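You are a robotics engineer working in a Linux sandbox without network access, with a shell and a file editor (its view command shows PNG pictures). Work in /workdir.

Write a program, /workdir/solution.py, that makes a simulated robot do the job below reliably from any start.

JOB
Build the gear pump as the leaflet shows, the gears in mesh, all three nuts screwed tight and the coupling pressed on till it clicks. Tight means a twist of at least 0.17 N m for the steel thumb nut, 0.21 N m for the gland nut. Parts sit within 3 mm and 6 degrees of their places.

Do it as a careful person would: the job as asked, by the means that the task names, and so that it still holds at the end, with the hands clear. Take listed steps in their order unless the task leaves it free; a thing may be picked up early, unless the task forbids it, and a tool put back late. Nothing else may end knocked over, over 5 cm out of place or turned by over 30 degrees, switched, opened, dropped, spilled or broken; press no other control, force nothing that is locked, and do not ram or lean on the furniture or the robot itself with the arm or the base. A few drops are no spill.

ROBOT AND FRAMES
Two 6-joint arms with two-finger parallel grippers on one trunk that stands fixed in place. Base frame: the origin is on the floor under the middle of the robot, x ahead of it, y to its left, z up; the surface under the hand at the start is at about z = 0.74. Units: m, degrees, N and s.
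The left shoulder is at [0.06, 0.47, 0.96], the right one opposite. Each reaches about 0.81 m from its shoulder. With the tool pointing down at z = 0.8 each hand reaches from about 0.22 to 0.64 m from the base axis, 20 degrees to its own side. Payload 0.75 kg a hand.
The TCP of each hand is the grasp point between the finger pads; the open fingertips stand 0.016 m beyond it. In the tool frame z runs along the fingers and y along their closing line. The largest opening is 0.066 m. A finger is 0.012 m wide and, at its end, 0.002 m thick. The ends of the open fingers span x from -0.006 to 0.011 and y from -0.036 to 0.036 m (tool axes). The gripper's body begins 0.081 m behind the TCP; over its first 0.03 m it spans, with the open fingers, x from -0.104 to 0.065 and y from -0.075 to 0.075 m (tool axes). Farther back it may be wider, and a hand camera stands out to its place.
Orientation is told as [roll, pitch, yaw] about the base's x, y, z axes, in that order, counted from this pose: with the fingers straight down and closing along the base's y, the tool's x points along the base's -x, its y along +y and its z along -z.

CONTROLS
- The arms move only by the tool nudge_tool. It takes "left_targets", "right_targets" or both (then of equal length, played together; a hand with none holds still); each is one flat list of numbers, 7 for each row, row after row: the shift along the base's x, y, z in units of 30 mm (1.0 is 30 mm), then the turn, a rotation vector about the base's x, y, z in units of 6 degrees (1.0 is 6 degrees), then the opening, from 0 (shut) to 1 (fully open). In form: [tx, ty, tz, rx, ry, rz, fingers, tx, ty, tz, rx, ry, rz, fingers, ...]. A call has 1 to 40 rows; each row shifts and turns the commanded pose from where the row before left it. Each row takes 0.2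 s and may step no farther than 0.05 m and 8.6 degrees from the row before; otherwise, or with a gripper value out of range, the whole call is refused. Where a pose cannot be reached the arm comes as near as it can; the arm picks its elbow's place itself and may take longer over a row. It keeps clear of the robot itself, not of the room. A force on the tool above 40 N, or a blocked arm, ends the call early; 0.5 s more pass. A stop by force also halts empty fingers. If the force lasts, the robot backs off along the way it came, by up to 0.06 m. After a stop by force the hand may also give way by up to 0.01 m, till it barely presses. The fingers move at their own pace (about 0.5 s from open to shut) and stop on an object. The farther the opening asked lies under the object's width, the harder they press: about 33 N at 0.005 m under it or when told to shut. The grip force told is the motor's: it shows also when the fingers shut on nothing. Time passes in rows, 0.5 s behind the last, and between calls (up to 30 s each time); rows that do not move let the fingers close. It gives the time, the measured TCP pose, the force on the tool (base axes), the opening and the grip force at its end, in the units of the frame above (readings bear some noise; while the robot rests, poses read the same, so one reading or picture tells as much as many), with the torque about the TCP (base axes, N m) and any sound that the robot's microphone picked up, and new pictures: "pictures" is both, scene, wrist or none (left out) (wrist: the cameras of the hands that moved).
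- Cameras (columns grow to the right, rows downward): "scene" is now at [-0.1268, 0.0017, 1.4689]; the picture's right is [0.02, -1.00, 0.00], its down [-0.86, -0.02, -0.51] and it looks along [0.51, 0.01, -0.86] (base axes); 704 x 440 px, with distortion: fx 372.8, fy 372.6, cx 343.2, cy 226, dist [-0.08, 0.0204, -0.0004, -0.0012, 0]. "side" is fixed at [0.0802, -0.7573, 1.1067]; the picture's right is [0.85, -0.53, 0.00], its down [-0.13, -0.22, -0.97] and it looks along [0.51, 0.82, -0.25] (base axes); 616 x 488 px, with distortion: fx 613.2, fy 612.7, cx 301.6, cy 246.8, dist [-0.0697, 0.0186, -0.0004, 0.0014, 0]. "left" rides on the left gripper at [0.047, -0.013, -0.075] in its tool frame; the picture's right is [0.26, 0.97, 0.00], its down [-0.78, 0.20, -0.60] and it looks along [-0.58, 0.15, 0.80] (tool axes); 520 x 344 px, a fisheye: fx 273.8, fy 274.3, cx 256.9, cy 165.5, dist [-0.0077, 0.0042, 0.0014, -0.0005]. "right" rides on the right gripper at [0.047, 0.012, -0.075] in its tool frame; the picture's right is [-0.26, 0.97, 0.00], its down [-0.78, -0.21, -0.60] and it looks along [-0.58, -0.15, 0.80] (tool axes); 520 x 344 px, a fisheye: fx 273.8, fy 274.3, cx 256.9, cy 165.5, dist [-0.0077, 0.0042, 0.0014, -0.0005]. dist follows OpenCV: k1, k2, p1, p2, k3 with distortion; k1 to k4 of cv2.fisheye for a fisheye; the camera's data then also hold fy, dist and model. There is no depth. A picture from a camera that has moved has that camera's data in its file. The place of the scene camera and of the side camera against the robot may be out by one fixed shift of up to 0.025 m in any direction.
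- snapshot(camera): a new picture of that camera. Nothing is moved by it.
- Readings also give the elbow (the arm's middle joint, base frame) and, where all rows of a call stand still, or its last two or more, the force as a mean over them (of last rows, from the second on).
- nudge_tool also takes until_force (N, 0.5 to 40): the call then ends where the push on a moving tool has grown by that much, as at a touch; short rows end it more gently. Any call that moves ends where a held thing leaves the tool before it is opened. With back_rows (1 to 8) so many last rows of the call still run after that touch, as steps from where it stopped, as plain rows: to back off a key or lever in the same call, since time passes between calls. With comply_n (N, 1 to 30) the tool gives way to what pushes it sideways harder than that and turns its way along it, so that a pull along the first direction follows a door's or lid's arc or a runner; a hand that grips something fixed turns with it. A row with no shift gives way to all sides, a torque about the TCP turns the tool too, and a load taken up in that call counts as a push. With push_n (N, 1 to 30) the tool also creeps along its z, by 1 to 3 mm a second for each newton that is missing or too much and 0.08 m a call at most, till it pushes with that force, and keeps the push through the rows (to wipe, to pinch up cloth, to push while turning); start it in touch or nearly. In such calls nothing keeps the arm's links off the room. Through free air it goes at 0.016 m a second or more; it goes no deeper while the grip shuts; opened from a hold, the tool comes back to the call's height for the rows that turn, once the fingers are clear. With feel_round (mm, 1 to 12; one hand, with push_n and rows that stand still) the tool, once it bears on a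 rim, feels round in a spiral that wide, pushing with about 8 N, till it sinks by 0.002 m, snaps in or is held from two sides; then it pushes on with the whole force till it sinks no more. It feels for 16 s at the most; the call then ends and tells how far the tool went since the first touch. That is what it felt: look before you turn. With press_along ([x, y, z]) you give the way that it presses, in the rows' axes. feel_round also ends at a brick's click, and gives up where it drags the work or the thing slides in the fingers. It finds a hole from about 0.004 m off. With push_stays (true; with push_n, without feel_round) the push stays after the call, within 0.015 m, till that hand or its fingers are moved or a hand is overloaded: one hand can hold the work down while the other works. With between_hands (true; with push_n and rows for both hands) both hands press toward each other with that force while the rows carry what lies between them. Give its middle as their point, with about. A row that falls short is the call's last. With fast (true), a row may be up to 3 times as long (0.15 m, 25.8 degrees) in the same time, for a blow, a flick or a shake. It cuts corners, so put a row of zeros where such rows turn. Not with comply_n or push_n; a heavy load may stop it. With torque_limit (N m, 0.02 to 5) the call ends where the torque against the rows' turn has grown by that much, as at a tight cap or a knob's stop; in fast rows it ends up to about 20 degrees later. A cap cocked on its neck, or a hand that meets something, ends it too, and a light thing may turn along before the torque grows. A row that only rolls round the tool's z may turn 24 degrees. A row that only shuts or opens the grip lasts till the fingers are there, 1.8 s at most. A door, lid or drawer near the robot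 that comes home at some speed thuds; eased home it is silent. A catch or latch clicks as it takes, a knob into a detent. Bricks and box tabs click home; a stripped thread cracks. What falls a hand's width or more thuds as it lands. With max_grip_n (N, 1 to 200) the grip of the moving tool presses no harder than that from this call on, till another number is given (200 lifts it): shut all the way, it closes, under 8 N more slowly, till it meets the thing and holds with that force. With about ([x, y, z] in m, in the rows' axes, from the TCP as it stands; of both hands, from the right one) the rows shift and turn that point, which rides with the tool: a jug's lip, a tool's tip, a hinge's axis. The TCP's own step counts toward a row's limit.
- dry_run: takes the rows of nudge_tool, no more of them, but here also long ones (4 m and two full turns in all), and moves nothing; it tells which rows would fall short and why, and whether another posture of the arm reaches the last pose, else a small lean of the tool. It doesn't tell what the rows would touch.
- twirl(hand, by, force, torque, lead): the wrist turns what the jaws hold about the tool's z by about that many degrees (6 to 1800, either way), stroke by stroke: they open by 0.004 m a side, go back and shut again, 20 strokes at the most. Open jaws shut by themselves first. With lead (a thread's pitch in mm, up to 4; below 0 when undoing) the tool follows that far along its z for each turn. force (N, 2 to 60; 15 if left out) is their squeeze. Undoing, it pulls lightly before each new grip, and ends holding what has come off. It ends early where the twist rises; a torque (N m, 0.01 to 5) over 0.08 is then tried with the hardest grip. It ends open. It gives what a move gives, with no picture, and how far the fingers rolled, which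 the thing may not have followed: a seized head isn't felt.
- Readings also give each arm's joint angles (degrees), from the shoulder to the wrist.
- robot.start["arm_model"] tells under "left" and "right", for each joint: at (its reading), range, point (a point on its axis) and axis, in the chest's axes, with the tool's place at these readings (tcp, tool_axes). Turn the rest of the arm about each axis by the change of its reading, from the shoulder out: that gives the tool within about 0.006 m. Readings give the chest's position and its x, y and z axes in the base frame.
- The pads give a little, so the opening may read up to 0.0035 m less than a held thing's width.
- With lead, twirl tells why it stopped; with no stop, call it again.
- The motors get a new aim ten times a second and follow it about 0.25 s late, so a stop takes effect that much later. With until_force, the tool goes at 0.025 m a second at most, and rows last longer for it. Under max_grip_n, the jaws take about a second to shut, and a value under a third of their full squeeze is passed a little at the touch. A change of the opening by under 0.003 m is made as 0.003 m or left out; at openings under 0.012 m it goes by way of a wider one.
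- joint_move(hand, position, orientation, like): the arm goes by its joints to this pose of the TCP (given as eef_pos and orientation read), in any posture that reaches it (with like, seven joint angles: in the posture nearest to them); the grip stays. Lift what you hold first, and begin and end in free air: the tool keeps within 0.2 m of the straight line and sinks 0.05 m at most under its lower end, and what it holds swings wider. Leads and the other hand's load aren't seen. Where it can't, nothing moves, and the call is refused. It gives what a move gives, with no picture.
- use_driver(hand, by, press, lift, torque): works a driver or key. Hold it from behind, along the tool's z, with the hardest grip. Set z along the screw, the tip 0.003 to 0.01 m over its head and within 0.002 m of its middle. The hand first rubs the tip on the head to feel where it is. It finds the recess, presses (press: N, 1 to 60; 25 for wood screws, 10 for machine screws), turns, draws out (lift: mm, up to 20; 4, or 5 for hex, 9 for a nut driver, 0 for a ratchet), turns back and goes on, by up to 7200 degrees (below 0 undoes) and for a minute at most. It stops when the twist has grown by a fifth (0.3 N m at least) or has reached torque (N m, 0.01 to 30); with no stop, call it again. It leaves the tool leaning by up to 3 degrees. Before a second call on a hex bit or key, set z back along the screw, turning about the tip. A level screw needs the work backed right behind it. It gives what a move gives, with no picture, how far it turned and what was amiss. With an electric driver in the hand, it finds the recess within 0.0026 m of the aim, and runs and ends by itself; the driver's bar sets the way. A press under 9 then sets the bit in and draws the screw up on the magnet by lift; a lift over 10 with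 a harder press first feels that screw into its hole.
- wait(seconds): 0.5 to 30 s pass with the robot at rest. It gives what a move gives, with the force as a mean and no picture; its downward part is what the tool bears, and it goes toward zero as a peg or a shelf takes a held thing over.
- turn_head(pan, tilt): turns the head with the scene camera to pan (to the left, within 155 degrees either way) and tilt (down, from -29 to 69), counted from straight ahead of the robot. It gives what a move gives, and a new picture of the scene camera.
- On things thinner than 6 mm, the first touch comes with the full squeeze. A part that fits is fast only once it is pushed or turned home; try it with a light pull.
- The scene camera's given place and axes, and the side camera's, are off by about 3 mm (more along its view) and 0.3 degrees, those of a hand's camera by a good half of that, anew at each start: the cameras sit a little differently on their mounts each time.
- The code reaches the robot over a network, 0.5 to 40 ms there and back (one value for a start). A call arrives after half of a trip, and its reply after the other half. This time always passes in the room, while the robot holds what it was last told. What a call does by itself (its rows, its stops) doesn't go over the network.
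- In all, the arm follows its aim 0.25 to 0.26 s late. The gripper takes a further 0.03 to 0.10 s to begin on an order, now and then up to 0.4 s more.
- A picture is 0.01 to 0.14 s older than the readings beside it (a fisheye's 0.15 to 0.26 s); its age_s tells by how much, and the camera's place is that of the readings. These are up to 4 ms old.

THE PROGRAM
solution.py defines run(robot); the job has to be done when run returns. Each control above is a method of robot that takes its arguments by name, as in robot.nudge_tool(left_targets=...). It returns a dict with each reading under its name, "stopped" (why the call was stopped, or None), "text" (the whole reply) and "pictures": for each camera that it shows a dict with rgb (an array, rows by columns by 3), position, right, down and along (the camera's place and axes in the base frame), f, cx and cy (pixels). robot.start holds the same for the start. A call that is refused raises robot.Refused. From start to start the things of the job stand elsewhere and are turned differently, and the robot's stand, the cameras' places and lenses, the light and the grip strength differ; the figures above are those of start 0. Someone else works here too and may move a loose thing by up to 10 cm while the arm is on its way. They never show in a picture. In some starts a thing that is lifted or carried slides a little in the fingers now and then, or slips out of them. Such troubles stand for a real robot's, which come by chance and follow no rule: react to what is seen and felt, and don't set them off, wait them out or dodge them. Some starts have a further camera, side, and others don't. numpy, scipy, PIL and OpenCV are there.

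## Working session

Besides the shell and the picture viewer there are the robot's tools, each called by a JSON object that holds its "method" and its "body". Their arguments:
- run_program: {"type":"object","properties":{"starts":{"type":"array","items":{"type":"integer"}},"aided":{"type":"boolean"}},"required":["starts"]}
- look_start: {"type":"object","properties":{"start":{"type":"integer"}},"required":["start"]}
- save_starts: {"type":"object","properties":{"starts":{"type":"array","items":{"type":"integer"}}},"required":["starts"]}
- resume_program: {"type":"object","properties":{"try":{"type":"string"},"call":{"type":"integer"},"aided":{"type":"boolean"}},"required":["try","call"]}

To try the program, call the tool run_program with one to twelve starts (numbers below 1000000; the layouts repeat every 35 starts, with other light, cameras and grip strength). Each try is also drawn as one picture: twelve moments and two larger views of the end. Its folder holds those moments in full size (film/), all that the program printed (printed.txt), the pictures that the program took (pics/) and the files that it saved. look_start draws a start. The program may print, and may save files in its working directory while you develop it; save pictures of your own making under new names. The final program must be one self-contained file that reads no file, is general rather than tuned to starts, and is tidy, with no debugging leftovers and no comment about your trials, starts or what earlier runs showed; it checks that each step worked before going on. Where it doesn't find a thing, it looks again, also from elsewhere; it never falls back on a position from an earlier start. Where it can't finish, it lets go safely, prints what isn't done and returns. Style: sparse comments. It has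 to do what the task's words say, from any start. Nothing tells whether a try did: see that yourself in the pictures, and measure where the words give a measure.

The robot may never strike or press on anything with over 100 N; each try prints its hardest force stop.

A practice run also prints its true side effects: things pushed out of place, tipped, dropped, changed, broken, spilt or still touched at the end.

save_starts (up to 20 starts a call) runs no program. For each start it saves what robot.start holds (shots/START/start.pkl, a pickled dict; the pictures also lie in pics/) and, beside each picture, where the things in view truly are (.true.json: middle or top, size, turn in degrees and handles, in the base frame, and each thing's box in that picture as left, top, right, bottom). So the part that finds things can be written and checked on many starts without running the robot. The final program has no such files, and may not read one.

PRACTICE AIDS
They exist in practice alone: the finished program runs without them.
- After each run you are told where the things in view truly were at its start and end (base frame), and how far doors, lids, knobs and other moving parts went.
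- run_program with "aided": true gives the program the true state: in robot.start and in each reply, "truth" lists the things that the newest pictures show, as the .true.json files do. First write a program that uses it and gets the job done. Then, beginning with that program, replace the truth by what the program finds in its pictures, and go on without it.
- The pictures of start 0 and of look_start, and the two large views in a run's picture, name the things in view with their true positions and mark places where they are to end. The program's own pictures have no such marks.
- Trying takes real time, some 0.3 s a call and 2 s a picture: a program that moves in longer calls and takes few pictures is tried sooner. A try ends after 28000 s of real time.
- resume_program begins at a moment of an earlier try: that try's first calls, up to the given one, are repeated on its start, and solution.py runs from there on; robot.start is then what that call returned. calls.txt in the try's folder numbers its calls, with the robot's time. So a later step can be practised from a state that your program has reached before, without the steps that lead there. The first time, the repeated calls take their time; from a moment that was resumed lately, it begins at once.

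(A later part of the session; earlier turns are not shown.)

```bash
cd /workdir && cat src/e_arm.py src/g_bench.py
```

```text
# ---------------------------------------------------------------- the arms

HEAVY = 2.0


class Trouble(Exception):
    """A step didn't work."""


class Slipped(Trouble):
    """The fingers have lost what they held."""


class Blocked(Trouble):
    """A move has been stopped."""


class Arm:
    """Moves one soft arm to true poses: each joint is led by as much as weight and friction hold it back."""

    OPEN = 0.066
    LIFTS = 0.555  # farther out, the shoulder can't raise a heavy part
    DROOP = np.array([0, 1.0, 0.73, 7.4, 3.7, 0]) * DEG
    PLAY = np.array([0.11, 0.21, 0.3, 0.1, 0.15, 0.1]) * DEG
    PLAY_BY_LOAD = np.array([0, 0.51, 0, 0, 0, 0]) * DEG
    GIVE = np.array([0, 0.28, 0.17, 0.3, 0.4, 5.0]) * DEG

    def __init__(self, robot, side):
        self.robot, self.side = robot, side
        self.chain = Chain(robot.start, side)
        self.trim = np.zeros(12)
        self.trim_cov = np.diag(np.array([0.02, 0.08, 0.08, 0.06, 0.06, 0.03, 0.03, 0.1, 0.08, 0.05, 0.05, 0.05]) * DEG) ** 2
        self.opening, self.span, self.parked, self.clicked = self.OPEN, 0.0, False, False
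        self.weight, self.push, self.centre, self.bare = 0.0, 0.0, np.zeros(3), None
        self.note(robot.start)
        self.aim, self.lost = self.q + self.band(self.q)[0], True
        picture = robot.start["pictures"][side]
        self.lens = inv(self.chain.read(self.q)) @ View(picture).pose
        self.lens_doubt = spread(1.2, 1.2, 2, 0.12, 0.12, 0.12)
        self.find_lens(picture)

    def note(self, reply):
        self.reply = reply
        self.q = self.chain.angles(reply, self.side)
        self.pose = self.chain.true(self.q)
        self.width = reply[self.side + "_grip_width"]
        self.force = np.array(reply.get(self.side + "_mean force", reply[self.side + "_wrist_force"]))
        self.twist = reply[self.side + "_moment"][2]
        self.clicked |= bool(re.search(r"heard:.*(snap|click)", reply.get("text", "")))

    def out(self, pose):
        return np.linalg.norm(pose[:2, 3] - self.chain.shoulder[:2])

    def find_lens(self, picture):
        """Finds how the camera sits on the hand from the edges of the fingers."""
        view, A = View(picture), adjoint(self.lens)
        view.pose = self.lens
        found = fit(view, HERE, A @ self.lens_doubt @ A.T, [(finger_shape(self.width), HERE)], search=12, reach=5)
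        if found.support > 0.7:
            self.lens = inv(found.pose) @ self.lens
            self.lens_doubt = np.linalg.inv(np.linalg.inv(self.lens_doubt) + A.T @ found.info @ A)

    def look(self):
        self.drive([], still=1, pictures="wrist")
        view = View(self.reply["pictures"][self.side])
        view.pose = self.pose @ self.lens
        for hull in finger_hulls(self.width):
            view.cover(apply(inv(self.lens), hull))
        return view

    def band(self, q):
        """Middle and half width of the range of leads within which each joint stays put."""
        load = self.chain.load(q)
        cargo = self.GIVE * (self.weight - self.push) * self.chain.lever(q, self.centre)
        return (self.DROOP * load + cargo + self.trim[:6],
                self.PLAY + self.PLAY_BY_LOAD * np.abs(load + cargo / DEG * 0.6) + self.trim[6:])

    def carry(self, weight, centre=np.zeros(3)):
        """Tells of a load in the hand; what is learnt under a heavy one is forgotten with it."""
        if self.weight > HEAVY:
            self.trim, self.trim_cov, self.chain.error, self.chain.cov = self.bare
        if weight > HEAVY:
            self.bare = [a.copy() for a in (self.trim, self.trim_cov, self.chain.error, self.chain.cov)]
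            self.chain.cov[14:, 14:] += spread(0.4, 0.4, 0.4, 0.1, 0.1, 0.1)
        self.weight, self.push, self.centre = weight, 0.0, centre
        self.pose = self.chain.true(self.q)

    def learn_band(self, ways):
        k = np.nonzero(ways)[0]
        middle, half = self.band(self.q)
        back = np.linalg.pinv(self.chain.forward(self.q)[1])[k]
        noise = back @ spread(0.6, 0.6, 0.6, 0.23, 0.23, 0.23) @ back.T + np.eye(len(k)) * (0.06 * DEG) ** 2
        H = np.c_[np.eye(6), np.diag(ways)][k]
        self.trim_cov[:6, :6] += np.eye(6) * (0.015 * DEG) ** 2
        self.trim_cov += np.diag(np.array([0, 2, 1, 1, 1, 2, 0, 0, 0, 0, 0, 0]) * 0.01 * DEG * self.weight) ** 2
        miss, cov = (self.aim - self.q - middle - half * ways)[k], H @ self.trim_cov @ H.T + noise
        if len(k) and miss @ np.linalg.solve(cov, miss) < 25:
            gain = self.trim_cov @ H.T @ np.linalg.inv(cov)
            self.trim += gain @ miss
            self.trim_cov -= gain @ H @ self.trim_cov
        elif len(k):
            self.trim_cov[k, k] += (0.3 * miss) ** 2

    def drive(self, aims, still=0, **options):
        """Sends commanded joint angles as rows."""
        rows, last = [], self.chain.read(self.aim)
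        for aim in aims:
            T = self.chain.read(aim)
            row = np.r_[(T[:3, 3] - last[:3, 3]) / 0.03, rotvec(T[:3, :3] @ last[:3, :3].T) / (6 * DEG)]
            n = int(max(np.linalg.norm(row[:3]) / 1.6, np.linalg.norm(row[3:]) / 1.4)) + 1
            rows += [row / n] * n
            last, self.aim = T, aim
        rows += [np.zeros(6)] * still
        for k in range(0, len(rows), 40):
            flat = [round(float(v), 5) for row in rows[k:k + 40] for v in (*row, self.opening / self.OPEN)]
            self.note(self.robot.nudge_tool(**{self.side + "_targets": flat}, **options))
            stopped = self.reply["stopped"] or ("is now the" in self.reply["text"] and "out of reach")
            if stopped:
                self.jump(self.q)
            if self.width < self.span - 4 * MM:
                raise Slipped(f"the {self.side} hand holds nothing")
            if stopped:
                raise Blocked(stopped)

    def track(self, path, free=True, **options):
        """Follows a path of joint angles, taking up each joint's friction ahead of its motion."""
        at, aims, least = self.q, [], 0.06 * DEG
        ways, spent = np.zeros(6), self.weight > HEAVY and self.out(self.pose) > self.LIFTS + 0.05
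        for k, q in enumerate(path):
            ahead = path[min(k + 2, len(path) - 1)] - at
            ways = np.where(np.abs(ahead) > least, np.sign(ahead), ways)
            ways[1] = max(ways[1], 0) if spent else ways[1]
            middle, half = self.band(q)
            if k == 0 and np.abs(self.q + middle + half * ways - self.aim).max() > 0.5 * DEG:
                aims.append(self.q + middle + 0.8 * half * ways)
            aims.append(q + middle + half * ways)
            at = q
        before = self.q
        self.drive(aims, **options)
        if free:
            self.learn_band(ways * (ways * (self.q - before) > 0.1 * DEG))

    def follow(self, poses, **options):
        path = [self.q]
        for pose in poses:
            path.append(self.chain.solve(pose, path[-1], self.chain.true))
            if path[-1] is None:
                raise Trouble(f"the {self.side} arm can't reach a pose")
        self.track(path[1:], **options)

    def line(self, goal, pace=0.015, **options):
        """A straight way, pace metres a row."""
        start = self.pose
        shift, turn = goal[:3, 3] - start[:3, 3], rotvec(goal[:3, :3] @ start[:3, :3].T)
        n = int(max(np.linalg.norm(shift) / pace, np.linalg.norm(turn) / (7 * DEG))) + 1
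        self.follow([frame(start[:3, 3] + shift * t, rot(turn * t) @ start[:3, :3])
                     for t in np.arange(1, n + 1) / n], **options)

    def rise(self, height, pace=0.005, back=0.0):
        self.line(shifted(self.pose, UP * height - self.pose[:3, 2] * back), pace)

    def descend(self, goal, gain=0.6, pace=0.004):
        """Goes on down to goal's height, mending part of the sideways miss."""
        self.slide((goal[:3, 3] - self.pose[:3, 3]) * [gain, gain, 1], pace)

    def slide(self, shift, pace=0.002, **options):
        """Shifts the commanded pose as it is."""
        n, start = int(np.linalg.norm(shift) / pace) + 1, self.chain.read(self.aim)
        aims = [self.aim]
        for k in range(n):
            aims.append(self.chain.solve(shifted(start, np.multiply(shift, (k + 1) / n)), aims[-1]))
            if aims[-1] is None:
                raise Trouble(f"the {self.side} arm can't reach a pose")
        self.drive(aims[1:], **options)

    def jump(self, q):
        """Goes by the joints; this also makes the commanded pose known again."""
        middle, half = self.band(q)
        self.aim = q + middle + half * np.sign(q - self.q) * (np.abs(q - self.q) > 0.1 * DEG)
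        T = self.chain.read(self.aim)
        try:
            self.note(self.robot.joint_move(
                hand=self.side, position=T[:3, 3].tolist(), like=np.insert(self.aim / DEG, 2, 0).tolist(),
                orientation=Rotation.from_matrix(T[:3, :3] @ DOWN).as_euler("xyz", degrees=True).tolist()))
            self.lost = bool(self.reply["stopped"])
        except self.robot.Refused:
            self.lost = True
        if self.lost:
            self.aim = self.q.copy()

    def open(self, width):
        self.opening, self.span = min(width, self.OPEN), 0.0
        self.drive([], still=1)

    def shut(self, span):
        """Shuts on something that wide, and from then on checks that it is still there."""
        self.opening, self.span = 0.0, span
        self.drive([], still=1)
        if self.width > span + 4 * MM:
            raise Slipped(f"the {self.side} hand has caught something else")


# ---------------------------------------------------------------- the bench

def yaws(gap):
    return [upright([0, 0, 0], a * DEG) for a in np.arange(-90, 90, gap)]


def best_fit(fits):
    return max(fits, key=lambda f: f.count * f.support)


class Thing:
    """Something on the table. Exact things serve to correct the arms; doubt is in mm."""

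    tints, spin, exact, loose = (), 0.01, False, False

    def __init__(self, shape, pose=None):
        self.shape, self.pose, self.doubt = shape, pose, 6.0

    def where(self):
        return self.pose


class Bench:
    """Both arms and what is known of the things."""

    def __init__(self, robot):
        self.robot = robot
        self.left, self.right = Arm(robot, "left"), Arm(robot, "right")
        self.jig, self.rack = Thing(JIG), Thing(RACK)
        self.jig.exact = True
        self.things = [self.jig, self.rack]
        self.board, self.eye_shift = np.zeros((0, 3)), np.zeros(3)

    def other(self, arm):
        return self.left if arm is self.right else self.right

    def placed(self, *but):
        return [(t.shape, t.pose) for t in self.things if t not in but and t.pose is not None]

    def cloud(self, *but):
        return np.vstack([self.board] + [apply(pose, shape.cloud) for shape, pose in self.placed(*but)])

    def screens(self, view, *but):
        around = [(t.shape, t.where()) for t in self.things if t not in but and t.where() is not None]
        return [(shape, pose) for shape, pose in around if np.linalg.norm(pose[:3, 3] - view.pose[:3, 3]) < 0.3]

    def travel(self, arm, goal, hang=0.0):
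        """Rises, crosses over everything and comes to rest at or above goal; hang is the load's depth under the tool."""
        self.park(self.other(arm))
        top = max([apply(pose, shape.cloud)[:, 2].max() for shape, pose in self.placed()], default=0)
        self.cross(arm, goal, max(TABLE + 0.15, top + max(hang, 0.015) + 0.03))

    def park(self, arm):
        if not arm.parked:
            self.cross(arm, leaning([0.3, np.sign(arm.chain.shoulder[1]) * 0.42, 1.0], 0, 0), TABLE + 0.17)
            arm.parked = True

    def cross(self, arm, goal, level):
        def raised(pose):
            pose = shifted(pose, UP * max(0, level - pose[2, 3]))
            while arm.chain.stretch(pose) > 0.594:
                pose = shifted(pose, unit(arm.chain.shoulder - pose[:3, 3]) * [1, 1, 0] * 0.002)
            return pose

        arm.parked = False
        if arm.pose[2, 3] < level - 0.01:
            arm.line(raised(arm.pose), 0.025)
        if arm.lost:
            arm.jump(arm.q)
        start, end = arm.q, arm.chain.posture(raised(goal))
        if end is None:
            raise Trouble(f"the {arm.side} arm can't reach a pose")
        way = [arm.chain.true(start + (end - start) * t) for t in np.linspace(0, 1, 6)]
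        n = int(sum(max(np.linalg.norm(d[:3]) / 0.028, np.linalg.norm(d[3:]) / (6 * DEG))
                    for d in (unstep(inv(a) @ b) for a, b in zip(way, way[1:])))) + 2
        t = np.arange(1, n + 1) / n
        arm.follow([raised(arm.chain.true(start + (end - start) * s)) for s in (t + 3 * t ** 2 - 2 * t ** 3) / 2])
        if arm.weight < HEAVY:
            arm.jump(arm.q)

    def overlook(self, arm, point, turn=0.0, lean=15.0, distance=0.19):
        """A picture of point from above; turn and lean are in degrees."""
        heading = bearing(point - arm.chain.shoulder) + turn * DEG
        self.travel(arm, viewpoint(arm, point, heading, lean * DEG, distance))
        return arm.look()

    def scenes(self):
        """Pictures of the scene camera with the arms out of its way."""
        self.park(self.left)
        self.park(self.right)
        for pan, tilt in ((0, 48), (15, 56), (-15, 42)):
            view = View(self.robot.turn_head(pan=pan, tilt=tilt)["pictures"]["scene"])
            view.pose = shifted(view.pose, self.eye_shift)
            yield view

    def find_fixtures(self):
        for view in self.scenes():
            guess = Survey(view).search(JIG, ["blue"], yaws(6))[0][1]
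            found = best_fit(fit(view, guess @ upright([0, 0, 0], a), spread(5, 5, 15, 0.3, 0.3, 4), [(JIG, HERE)],
                                 search=4, reach=3) for a in (0, np.pi))
            if found.support < 0.5:
                continue
            sunk = UP * (TABLE - found.pose[2, 3])
            self.eye_shift, view.pose = self.eye_shift + sunk, shifted(view.pose, sunk)
            self.jig.pose = upright(found.pose[:3, 3] + sunk, yaw_of(found.pose))
            sight = Survey(view)
            score, guess = sight.search(RACK, ["grey", "brass"], yaws(4), self.placed())[0]
            if score > 0.2:
                pose = fit(view, guess, spread(4, 4, 0.5, 0.2, 0.2, 3), [(RACK, HERE)], search=3, reach=2).pose
                gears = sight.grid[sight.outline(RACK, pose, sight.grid[0, 0], sight.seen.shape, 8) & (sight.share["brass"] > 0.5)]
                flipped = ((gears - pose[:2, 3]) @ pose[:2, 1]).sum() < 0
                self.rack.pose = upright([*pose[:2, 3], TABLE], yaw_of(pose) + np.pi * flipped)
                return sight
        raise Trouble("the jig and the rack aren't seen")

    def see_jig(self, arm, view):
        """Corrects the arm's errors by a picture of the jig and of what sits on it."""
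        place, exact = self.jig.pose, [t for t in self.things if t.exact]
        things, screens = [(t.shape, inv(place) @ t.pose) for t in exact], self.screens(view, *exact)
        doubt = arm.chain.doubt(arm.q, place)[1]
        cov = 4 * doubt + spread(0.5, 0.5, 0.5, 0.2, 0.2, 0.2)
        if np.trace(doubt[:3, :3]) > (4 * MM) ** 2:
            blue = Survey(view).search(JIG, ["blue"], [upright([0, 0, 0], yaw_of(place))], near=place[:3, 3], reach=0.09)
            found = best_fit(fit(view, guess, cov, things, screens, 55, 8, 6) for guess in (place, blue[0][1]))
        else:
            found = fit(view, place, cov, things, screens, 8, 2)
        found = fit(view, found.pose, spread(5, 5, 5, 2, 2, 2), things, screens, reach=3)
        if found.support < 0.55 or found.count < 20:
            return False
        arm.chain.learn(arm.q, place, found)
        arm.pose = arm.chain.true(arm.q)
        view.pose = arm.pose @ arm.lens
        return True

    def calibrate(self, arm):
        side, seen = np.sign(arm.chain.shoulder[1]), 0
        for turn, lean, distance in ((0, 8, 0.22), (30, 14, 0.2), (-32, 20, 0.19), (0, -8, 0.2), (0, 30, 0.17)) * 2:
            with contextlib.suppress(Trouble):
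                seen += self.see_jig(arm, self.overlook(arm, apply(self.jig.pose, UP * 0.03), side * turn, lean, distance))
            if seen == 5:
                return
        raise Trouble(f"the {arm.side} hand's camera doesn't see the jig")

    def spot(self, view, thing, guesses=None, least=0.45):
        """Finds a standing thing anew in a hand's picture."""
        search = int(min(2.5 * thing.doubt * MM * view.focal[0] / np.linalg.norm(thing.pose[:3, 3] - view.pose[:3, 3]), 36))
        tilt = max(0.2, 0.1 * thing.doubt)
        cov = spread(thing.doubt, thing.doubt, max(0.7, 0.3 * thing.doubt), tilt, tilt, thing.spin * min(thing.doubt, 3))
        found = best_fit(fit(view, guess, cov, [(thing.shape, HERE)], self.screens(view, thing), search, 4)
                         for guess in guesses or [thing.pose])
        if found.support < least or found.count < 12:
            return False
        thing.pose, thing.doubt = found.pose, 1.0
        return True

    def spot_near(self, view, part, radius):
        for thing in self.things:
            if thing.loose and thing.pose is not None and 0 < np.linalg.norm(thing.pose[:3, 3] - part.pose[:3, 3]) < radius:
                self.spot(view, thing)

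    def survey(self, sight, parts):
        """Finds loose parts by their colour and outline."""
        known = self.placed(*parts)
        for part in sorted(parts, key=lambda p: -len(p.shape.cloud)):
            pose = part.pick_out(sight, known)
            if pose is None or part.pose is None or np.linalg.norm(pose[:3, 3] - part.pose[:3, 3]) > 0.012:
                part.pose, part.doubt = pose, 6.0
            if pose is not None:
                known.append((part.shape, pose))

    def refresh(self):
        self.survey(Survey(next(self.scenes())), [t for t in self.things if t.loose])

    def seek(self, part):
        """Looks for a part with the scene camera, then with each hand from above."""
        for view in self.scenes():
            self.survey(Survey(view), [t for t in self.things if t.loose])
            if part.pose is not None:
                return
        for arm, x, y in ((self.left, 0.6, 0.15), (self.left, 0.6, 0.36), (self.left, 0.4, 0.15),
                          (self.right, 0.6, -0.1), (self.right, 0.4, -0.15)):
            self.survey(Survey(self.overlook(arm, np.array([x, y, TABLE]), 0, 5, 0.3)), [part])
            if part.pose is not None:
                return
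        raise Trouble(f"the {part.name} isn't seen")

    def free_spots(self, part, gap):
        """Places on the table's bare middle that lie at least gap from everything else."""
        grid = np.mgrid[0.3:0.6:0.015, -0.36:0.36:0.015].reshape(2, -1).T
        return grid[cKDTree(self.cloud(part)[:, :2]).query(grid)[0] > gap]
```

```bash
cd /workdir && cat src/h_handling.py
```

```text
# ---------------------------------------------------------------- handling a part

class Mouth:
    """Where a point of a held part is to go in; offsets in mm are along the way in, across it and up."""

    JIGGLES = [(0, 0, 0), (-1.5, 0, 0), (0, 1.5, 1), (0, -1.5, -1), (2, 0, 0), (-2, 3, -1.5), (-2, -3, 1.5), (-4, 0, 0)]

    def __init__(self, part, place, way=None):
        self.part, self.arm, self.place = part, part.arm, place
        self.target = apply(place, np.multiply(part.lead, MM))
        out = rot(UP * (bearing(self.target - self.arm.chain.shoulder) if way is None else way))[:, 0]
        self.axes = np.array([out, np.cross(UP, out), UP])
        self.tilt = self.axes[1] * part.tilt * DEG

    def at(self, *offset, tilt=1.0, yaw=0.0):
        pose = turned(turned(self.place, self.target, UP * yaw), self.target, self.tilt * tilt)
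        return shifted(pose, np.array(offset) @ self.axes * MM) @ inv(self.part.held)

    def miss(self):
        return self.axes @ (apply(self.part.where(), np.multiply(self.part.lead, MM)) - self.target) / MM

    def press(self, poses):
        """A move in touch; where it is stopped, the readings tell how far it got."""
        with contextlib.suppress(Blocked):
            self.arm.follow(poses, free=False)

    def rake(self, side):
        """Lands short of the mouth and draws the part over it till it drops in."""
        arm, short, dip = self.arm, self.part.short, self.part.dip
        arm.line(self.at(-short - 0.7, side, 4), 0.003)
        aside = side - 0.5 * (self.miss()[1] - side)
        self.press([self.at(-short + 0.1 * k, aside, 4 - 1.75 * k) for k in range(1, 5)])
        for _ in range(int((short + 6) / 1.3)):
            x, y, z = self.miss()
            if z < -dip or x > 2.5:
                break
            arm.slide(np.array([1.3, 0.5 * (side - y), -0.4]) @ self.axes * MM, 0.0004)
            if self.miss()[0] > -1.3:
                self.ease()
        return self.miss()[2] < -0.8

    def ease(self):
        """Takes the load off the mouth's far wall, whose friction may be holding the part up."""
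        arm, aim = self.arm, self.arm.aim
        if self.miss()[2] > -self.part.dip:
            arm.drive([np.where(np.arange(6) == ELBOW, arm.q + sum(arm.band(arm.q)), aim)], still=1)
        if self.miss()[2] > -self.part.dip:
            arm.drive([aim])

    def hanging(self, offset, shoulder):
        """The pose at offset, pitched so that the shoulder, which can't lift a heavy part out here, stays put."""
        chain, pose, point = self.arm.chain, self.at(*offset), self.target + np.array(offset) @ self.axes * MM
        angles = [chain.solve(turned(pose, point, self.axes[1] * t * DEG), self.arm.q, chain.true) for t in (0, 1)]
        if angles[0] is None or angles[1] is None:
            return pose
        pitch = np.clip((shoulder - angles[0][1]) / (angles[1][1] - angles[0][1]), -3, 3)
        return turned(pose, point, self.axes[1] * pitch * DEG)

    def peck(self, tries=16):
        """Sets the part down again and again, each time where the mouth is likeliest to be."""
        arm, grid, bias = self.arm, np.mgrid[-4:4.1:0.2, -4:4.1:0.2], np.zeros(2)
        odds = sum(share * np.exp(-(grid ** 2).sum(0) / 2 / s ** 2) / s ** 2 for share, s in ((0.8, 0.7), (0.2, 1.8)))
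        rest = arm.chain.solve(self.at(-0.5, 0, 1), arm.q, arm.chain.true)[1]
        for _ in range(tries):
            aim = grid.reshape(2, -1)[:, ndimage.gaussian_filter(odds, 4, mode="constant").argmax()] + bias
            shoulder = max(arm.q[1], rest)
            for up in (4, 7, 10):
                miss = self.miss()
                way = [*miss[:2], max(miss[2], 2)], [*(miss[:2] + aim) / 2, up], [*aim, up]
                self.press([self.hanging(offset, shoulder) for offset in way])
                if self.miss()[2] > 1.5:
                    break
            shoulder = max(arm.q[1], rest)
            self.press([self.hanging([*aim, z], shoulder) for z in np.linspace(self.miss()[2], -6, 6)[1:]])
            miss = self.miss()
            if -2.5 < miss[2] < -1 or miss[2] > 1.2:
                self.press([self.hanging([*miss[:2], z], shoulder) for z in (-7, -9)])
                miss = self.miss()
            if miss[2] < -2.5 and self.depth() > 2.5:
                return True
            odds *= 1 - 0.85 / (1 + np.exp((np.hypot(grid[0] - miss[0], grid[1] - miss[1]) - 1.2) / 0.15))
            bias += 0.4 * (aim - bias - miss[:2])
        return False

    def level(self):
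        """Sets a tilted part upright in the mouth."""
        x, y, z = self.miss()
        self.press([self.at(x * t, y * t, max(z - 4 + 3 * t, -self.part.depth - 1), tilt=t) for t in np.linspace(1, 0, 6)[1:]])

    def settle(self, patience):
        """Lowers the part stride by stride, and jiggles it where it sticks."""
        depth, deepest, stuck = self.part.depth, self.miss()[2], 0
        while deepest > 1 - depth and stuck < patience:
            (x, y, z), (dx, dy, yaw) = self.miss(), self.JIGGLES[stuck]
            goal = np.array([0.4 * x - 0.8 + dx, 0.4 * y + dy, max(z - 5, -depth - 2)])
            self.press([self.at(*goal * t + np.array([x, y, z]) * (1 - t), tilt=0, yaw=yaw * DEG) for t in (0.35, 0.7, 1)])
            z = self.miss()[2]
            deepest, stuck = min(deepest, z), 0 if z < deepest - 1.2 else stuck + 1

    def depth(self):
        """How deep the part is in, after a look at whether it has given way in the fingers."""
        self.part.review(self.arm.look())
        return -self.miss()[2]


class Part(Thing):
    """A round part. In mm: the jaws span width, their tips stand grip over its foot, and it is led in by its point
    lead, which lands short of the mouth; drop is from there to its seat, of which it is lowered by depth."""

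    lead, tilt, short, dip = (0, 0, 0), 0.0, 2.5, 1.0
    handle, period, gap, play, loose = (0, 0), None, 7.0, 2.5, True
    creep, swing, stray = 3.0, 8.0, 5.0

    def __init__(self, bench, arm, seat):
        super().__init__(self.shape)
        self.bench, self.arm, self.seat = bench, arm, bench.jig.pose @ frame(np.multiply(seat, MM))
        self.held = self.carrier = self.heading = self.lean = None
        bench.things.append(self)

    def where(self):
        return self.pose if self.held is None else self.carrier.pose @ self.held

    def grasp(self, pose, heading, lean):
        return pinch(apply(pose, np.array([*self.handle, self.grip]) * MM), heading, lean)

    def pick_out(self, sight, known):
        found = sight.search(self.shape, self.tints, [HERE], known)
        if self.pose is not None:
            found.sort(key=lambda f: -f[0] * (1 + (np.linalg.norm(f[1][:3, 3] - self.pose[:3, 3]) < 0.012)))
        return found[0][1] if found[0][0] > 0.15 else None

    def takes(self, arm, pose, lean, cloud, headings=None):
        return best_heading(arm, lambda h, a: self.grasp(pose, h, a), lean, hand((self.width + 12) * MM), cloud, headings)

    def puts(self, lean, cloud):
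        """Costs and headings for the hand at the seat, cheapest first."""
        low, found = shifted(self.seat, UP * max(0, self.drop - self.depth) * MM), []
        for heading in bearing(low[:3, 3] - self.arm.chain.shoulder) + np.arange(-56, 57, 4) * DEG:
            cost = best_heading(self.arm, lambda h, a: self.grasp(low, h, a), lean,
                                hand((self.width + self.gap) * MM), cloud, [heading])[0]
            if cost < np.inf:
                over = self.grasp(shifted(self.seat, UP * self.drop * MM), heading, lean - self.tilt * DEG)
                found.append((cost + strain(self.arm, over), heading))
        return sorted(f for f in found if f[0] < np.inf)

    def plan(self, pose):
        """The cost, the lean and the two headings for taking the part from pose to its seat."""
        cloud, best = self.bench.cloud(self), (np.inf, None, None, None)
        for lean in np.multiply(self.leans, DEG):
            for put, heading in self.puts(lean, cloud)[:8 if self.period else 1]:
                headings = None
                if self.period:
                    headings = heading + wrap(yaw_of(pose) - yaw_of(self.seat), self.period) + np.arange(-3, 5) * self.period
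                cost, take = self.takes(self.arm, pose, lean, cloud, headings) if put < best[0] else (np.inf, None)
                best = min(best, (put + 0.5 * cost, lean, take, heading), key=price)
        return best

    def fetch(self):
        if self.pose is None:
            self.bench.seek(self)
        if self.loose and self.plan(self.pose)[0] == np.inf:
            self.relay()
        cost, self.lean, take, self.heading = self.plan(self.pose)
        if cost == np.inf:
            raise Trouble(f"the {self.name} can't be reached")
        self.take(self.arm, take, self.lean)
        self.lift()

    def relay(self):
        """Stands the part where its own arm can take it."""
        bench = self.bench
        bench.refresh()
        if self.pose is None:
            raise Trouble(f"the {self.name} isn't seen")
        cloud, spots = bench.cloud(self), bench.free_spots(self, 0.045)
        for arm in (bench.other(self.arm), self.arm):
            far = np.max([np.linalg.norm(spots - a.chain.shoulder[:2], axis=1) for a in (arm, self.arm)], 0)
            for lean in np.array([35, 40, 25, 45]) * DEG:
                cost, take = self.takes(arm, self.pose, lean, cloud)
                for spot in spots[np.argsort(np.abs(far - 0.55))[:12]] if cost < np.inf else ():
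                    place = upright([*spot, TABLE])
                    cost, put = self.takes(arm, place, lean, cloud)
                    if cost < np.inf and self.plan(place)[0] < np.inf:
                        self.take(arm, take, lean)
                        self.lift()
                        return self.put_down(self.facing([*spot, TABLE], put, lean))
        raise Trouble(f"the {self.name} can't be reached")

    def sight(self, view):
        if not self.bench.spot(view, self):
            self.pose = None
            raise Trouble(f"the {self.name} isn't where it was")

    def take(self, arm, heading, lean):
        bench, turn = self.bench, heading - yaw_of(self.pose)

        def over(height, back=0.0):
            pose = self.grasp(self.pose, yaw_of(self.pose) + turn, lean)
            return shifted(pose, UP * height - pose[:3, 2] * back)

        self.carrier, arm.opening = arm, min((self.width + 16) * MM, arm.OPEN)
        bench.travel(arm, over(0, 0.03))
        arm.line(over(0.028, 0.035), 0.02)
        view, self.doubt = arm.look(), max(self.doubt, self.stray)
        self.sight(view)
        bench.spot_near(view, self, 0.07)
        if hand((self.width + 10) * MM).clearance(over(0), bench.cloud(self)) < 0:
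            raise Trouble(f"something stands too near the {self.name}")
        arm.line(over(0.03))
        arm.line(over(0.016), 0.005)
        self.sight(arm.look())
        arm.descend(over(0))
        bench.spot(arm.look(), self)
        if np.linalg.norm((arm.pose - over(0))[:2, 3]) > 2 * MM:
            arm.line(over(0), 0.002)
        if arm.pose[2, 3] > over(1.5 * MM)[2, 3]:
            arm.descend(over(0), pace=0.002)
        arm.shut(self.width * MM)
        self.note_grip()
        self.pose = None

    def note_grip(self):
        self.held = self.centred(inv(self.carrier.pose) @ self.pose)

    def centred(self, held):
        """The jaws centre a round part and set it parallel to themselves."""
        pivot = frame(UP * (self.grip + 4) * MM)
        T = held @ pivot
        return frame(T[:3, 3] * [1, 0, 1], rot(np.cross(T[:3, 2], unit(T[:3, 2] * [1, 0, 1]))) @ T[:3, :3]) @ inv(pivot)

    def lift(self):
        self.carrier.carry(self.weight, apply(self.held, UP * 0.008))
        self.carrier.rise(0.02)
        self.carrier.rise(0.03, 0.015)
        return self.review(self.carrier.look())

    def review(self, view):
        """Measures how the part sits in the fingers, in which it may have slid or swung."""
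        arm, pivot = self.carrier, frame(np.array([*self.handle, self.grip + 4]) * MM)
        guess, things, screens = self.where() @ pivot, [(self.shape, inv(pivot))], self.bench.screens(view, self)
        axes = np.kron(np.eye(2), guess[:3, :3].T @ rot(UP * heading_of(arm.pose)))

        def attempt(pitch, forward, up, swing, *search):
            cov = axes @ spread(forward, 0.3, up, 1, swing, self.spin) @ axes.T
            return fit(view, guess @ step(axes[:, 4] * pitch * DEG), cov, things, screens, *search)

        near = attempt(0, 0.5, 0.5, min(5, self.swing), 4, 3)
        far = best_fit(attempt(k * self.swing, self.creep, 4, self.swing, 22, 5) for k in (0, -1, 1)[:1 + 2 * (near.support < 0.6)])
        moved = (far.pose - guess)[:3, 3] / MM
        odd = np.linalg.norm(moved[:2]) + max(0, moved[2])
        found = far if far.support > near.support + 0.08 + 0.035 * odd else near
        if found.support > 0.35:
            self.held = self.centred(inv(arm.pose) @ found.pose @ inv(pivot))
        return found.support > 0.35

    def swung(self):
        return abs(np.arccos(-self.held[2, 2]) - self.lean)

    def travel(self, goal):
        self.bench.travel(self.carrier, goal, self.carrier.pose[2, 3] - self.where()[2, 3])

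    def facing(self, point, heading, lean):
        """The held part's pose at point when the hand has that heading."""
        return upright(point, yaw_of(leaning([0, 0, 0], heading, lean) @ self.held))

    def put_down(self, place):
        arm = self.carrier
        self.travel(place @ inv(self.held))
        arm.line(shifted(place, UP * 0.025) @ inv(self.held))
        self.review(arm.look())
        arm.line(shifted(place, UP * 0.01) @ inv(self.held), 0.005)
        arm.descend(shifted(place, UP * -1.5 * MM) @ inv(self.held), pace=0.003)
        if self.where()[2, 3] > TABLE + 1.5 * MM:
            arm.descend(shifted(place, UP * -1.5 * MM) @ inv(self.held), pace=0.002)
        self.leave()

    def leave(self):
        self.release(upright([*self.where()[:2, 3], TABLE], yaw_of(self.where())), 12.0)
        self.doubt = 3.0

    def release(self, pose, gap):
        arm, self.held, self.pose = self.carrier, None, pose
        arm.open((self.width + gap) * MM)
        arm.carry(0)
        arm.rise(0.016, 0.004)
        arm.rise(0.012, 0.012, 0.025)

    def mouth(self, attempt=0):
        place = self.facing(self.seat[:3, 3] + UP * self.drop * MM, self.heading, self.lean)
        return Mouth(self, place, self.heading if self.tilt else None)

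    def hover(self, mouth, *offset, pace=0.004):
        self.arm.line(mouth.at(*offset), pace)
        view = self.arm.look()
        self.bench.see_jig(self.arm, view)
        self.review(view)

    def insert(self):
        """Brings the held part into its mouth."""
        self.travel(self.mouth().at(-3, 0, 45))
        self.hover(self.mouth(), -3, 0, 28, pace=0.012)
        for attempt, side in enumerate((0, 0, 0.9, -0.9, 1.8, -1.8)):
            mouth = self.mouth(attempt)
            self.arm.line(mouth.at(-self.short - 1, side, 18), 0.005)
            self.hover(mouth, -self.short - 1, side, 10)
            if self.loose and (attempt == 4 or attempt and self.swung() > 10 * DEG):
                break
            if mouth.rake(side):
                if self.tilt:
                    mouth.level()
                mouth.settle(4)
                if mouth.depth() > self.enough:
                    return mouth
            self.arm.rise(max(0, 8 - mouth.miss()[2]) * MM, 0.003)
        if self.loose:
            self.set_aside()
        raise Trouble(f"the {self.name} doesn't go on")

    def put_on(self):
        self.insert()
        self.release(upright(self.seat[:3, 3], yaw_of(self.where())), self.gap)

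    def height(self, view, most=16.0):
        """How far the part stands over its seat, in mm, or None where it isn't seen there."""
        screens, yaw = self.bench.screens(view, self), yaw_of(self.seat if self.pose is None else self.pose)
        found = max((fit(view, upright(self.seat[:3, 3] + UP * z * MM, yaw), spread(0.6, 0.6, 1, 0.6, 0.6, 2 * self.spin),
                         [(self.shape, HERE)], screens, reach=2.5) for z in np.arange(0, most, 1.5)),
                    key=lambda f: f.support * f.count / (f.count + 10))
        if found.support < 0.4 or found.count < 8:
            return None
        self.pose = found.pose
        return (found.pose[2, 3] - self.seat[2, 3]) / MM

    def seated(self):
        """Whether the camera shows the part in its seat. If it isn't seen there at all, its place is unknown."""
        seen = False
        for turn in (None, 15, -20):
            view = self.arm.look() if turn is None else self.bench.overlook(self.arm, self.seat[:3, 3], turn, 28, 0.17)
            self.bench.see_jig(self.arm, view)
            height = self.height(view)
            if height is not None and height < self.play:
                return True
            seen |= height is not None
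        self.pose = self.pose if seen else None
        print(f"{self.name}: it isn't in its seat")
        return False

    def finish(self):
        self.pose, self.loose = upright(self.seat[:3, 3], yaw_of(self.pose)), False

    def attempt(self):
        """Fetches the part and puts it on; tells whether it is then found in its seat."""
        try:
            if self.held is not None and self.carrier is not self.arm:
                self.set_aside()
            if self.held is None:
                self.fetch()
            self.put_on()
        except Slipped as trouble:
            print(f"{self.name}: {trouble}")
            at_seat = self.held is not None and np.linalg.norm((self.where() - self.seat)[:2, 3]) < 0.02
            self.release(None if self.held is not None else self.pose, 14.0)
            if not at_seat:
                return False
        return self.seated()

    def mount(self):
        for _ in range(8):
            try:
                if self.attempt():
                    break
            except Trouble as trouble:
                print(f"{self.name}: {trouble}")
        else:
            raise Trouble(f"the {self.name} couldn't be put on")
        self.finish()

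    def set_aside(self):
        arm, cloud, spots = self.carrier, self.bench.cloud(self), self.bench.free_spots(self, 0.045)
        lean = np.arccos(-(inv(self.held))[2, 2])
        for spot in spots[np.argsort(np.linalg.norm(spots - self.where()[:2, 3], axis=1))[::5]]:
            cost, heading = self.takes(arm, upright([*spot, TABLE]), lean, cloud)
            if cost < np.inf:
                return self.put_down(self.facing([*spot, TABLE], heading, lean))
        raise Trouble(f"there's no room for the {self.name}")
```

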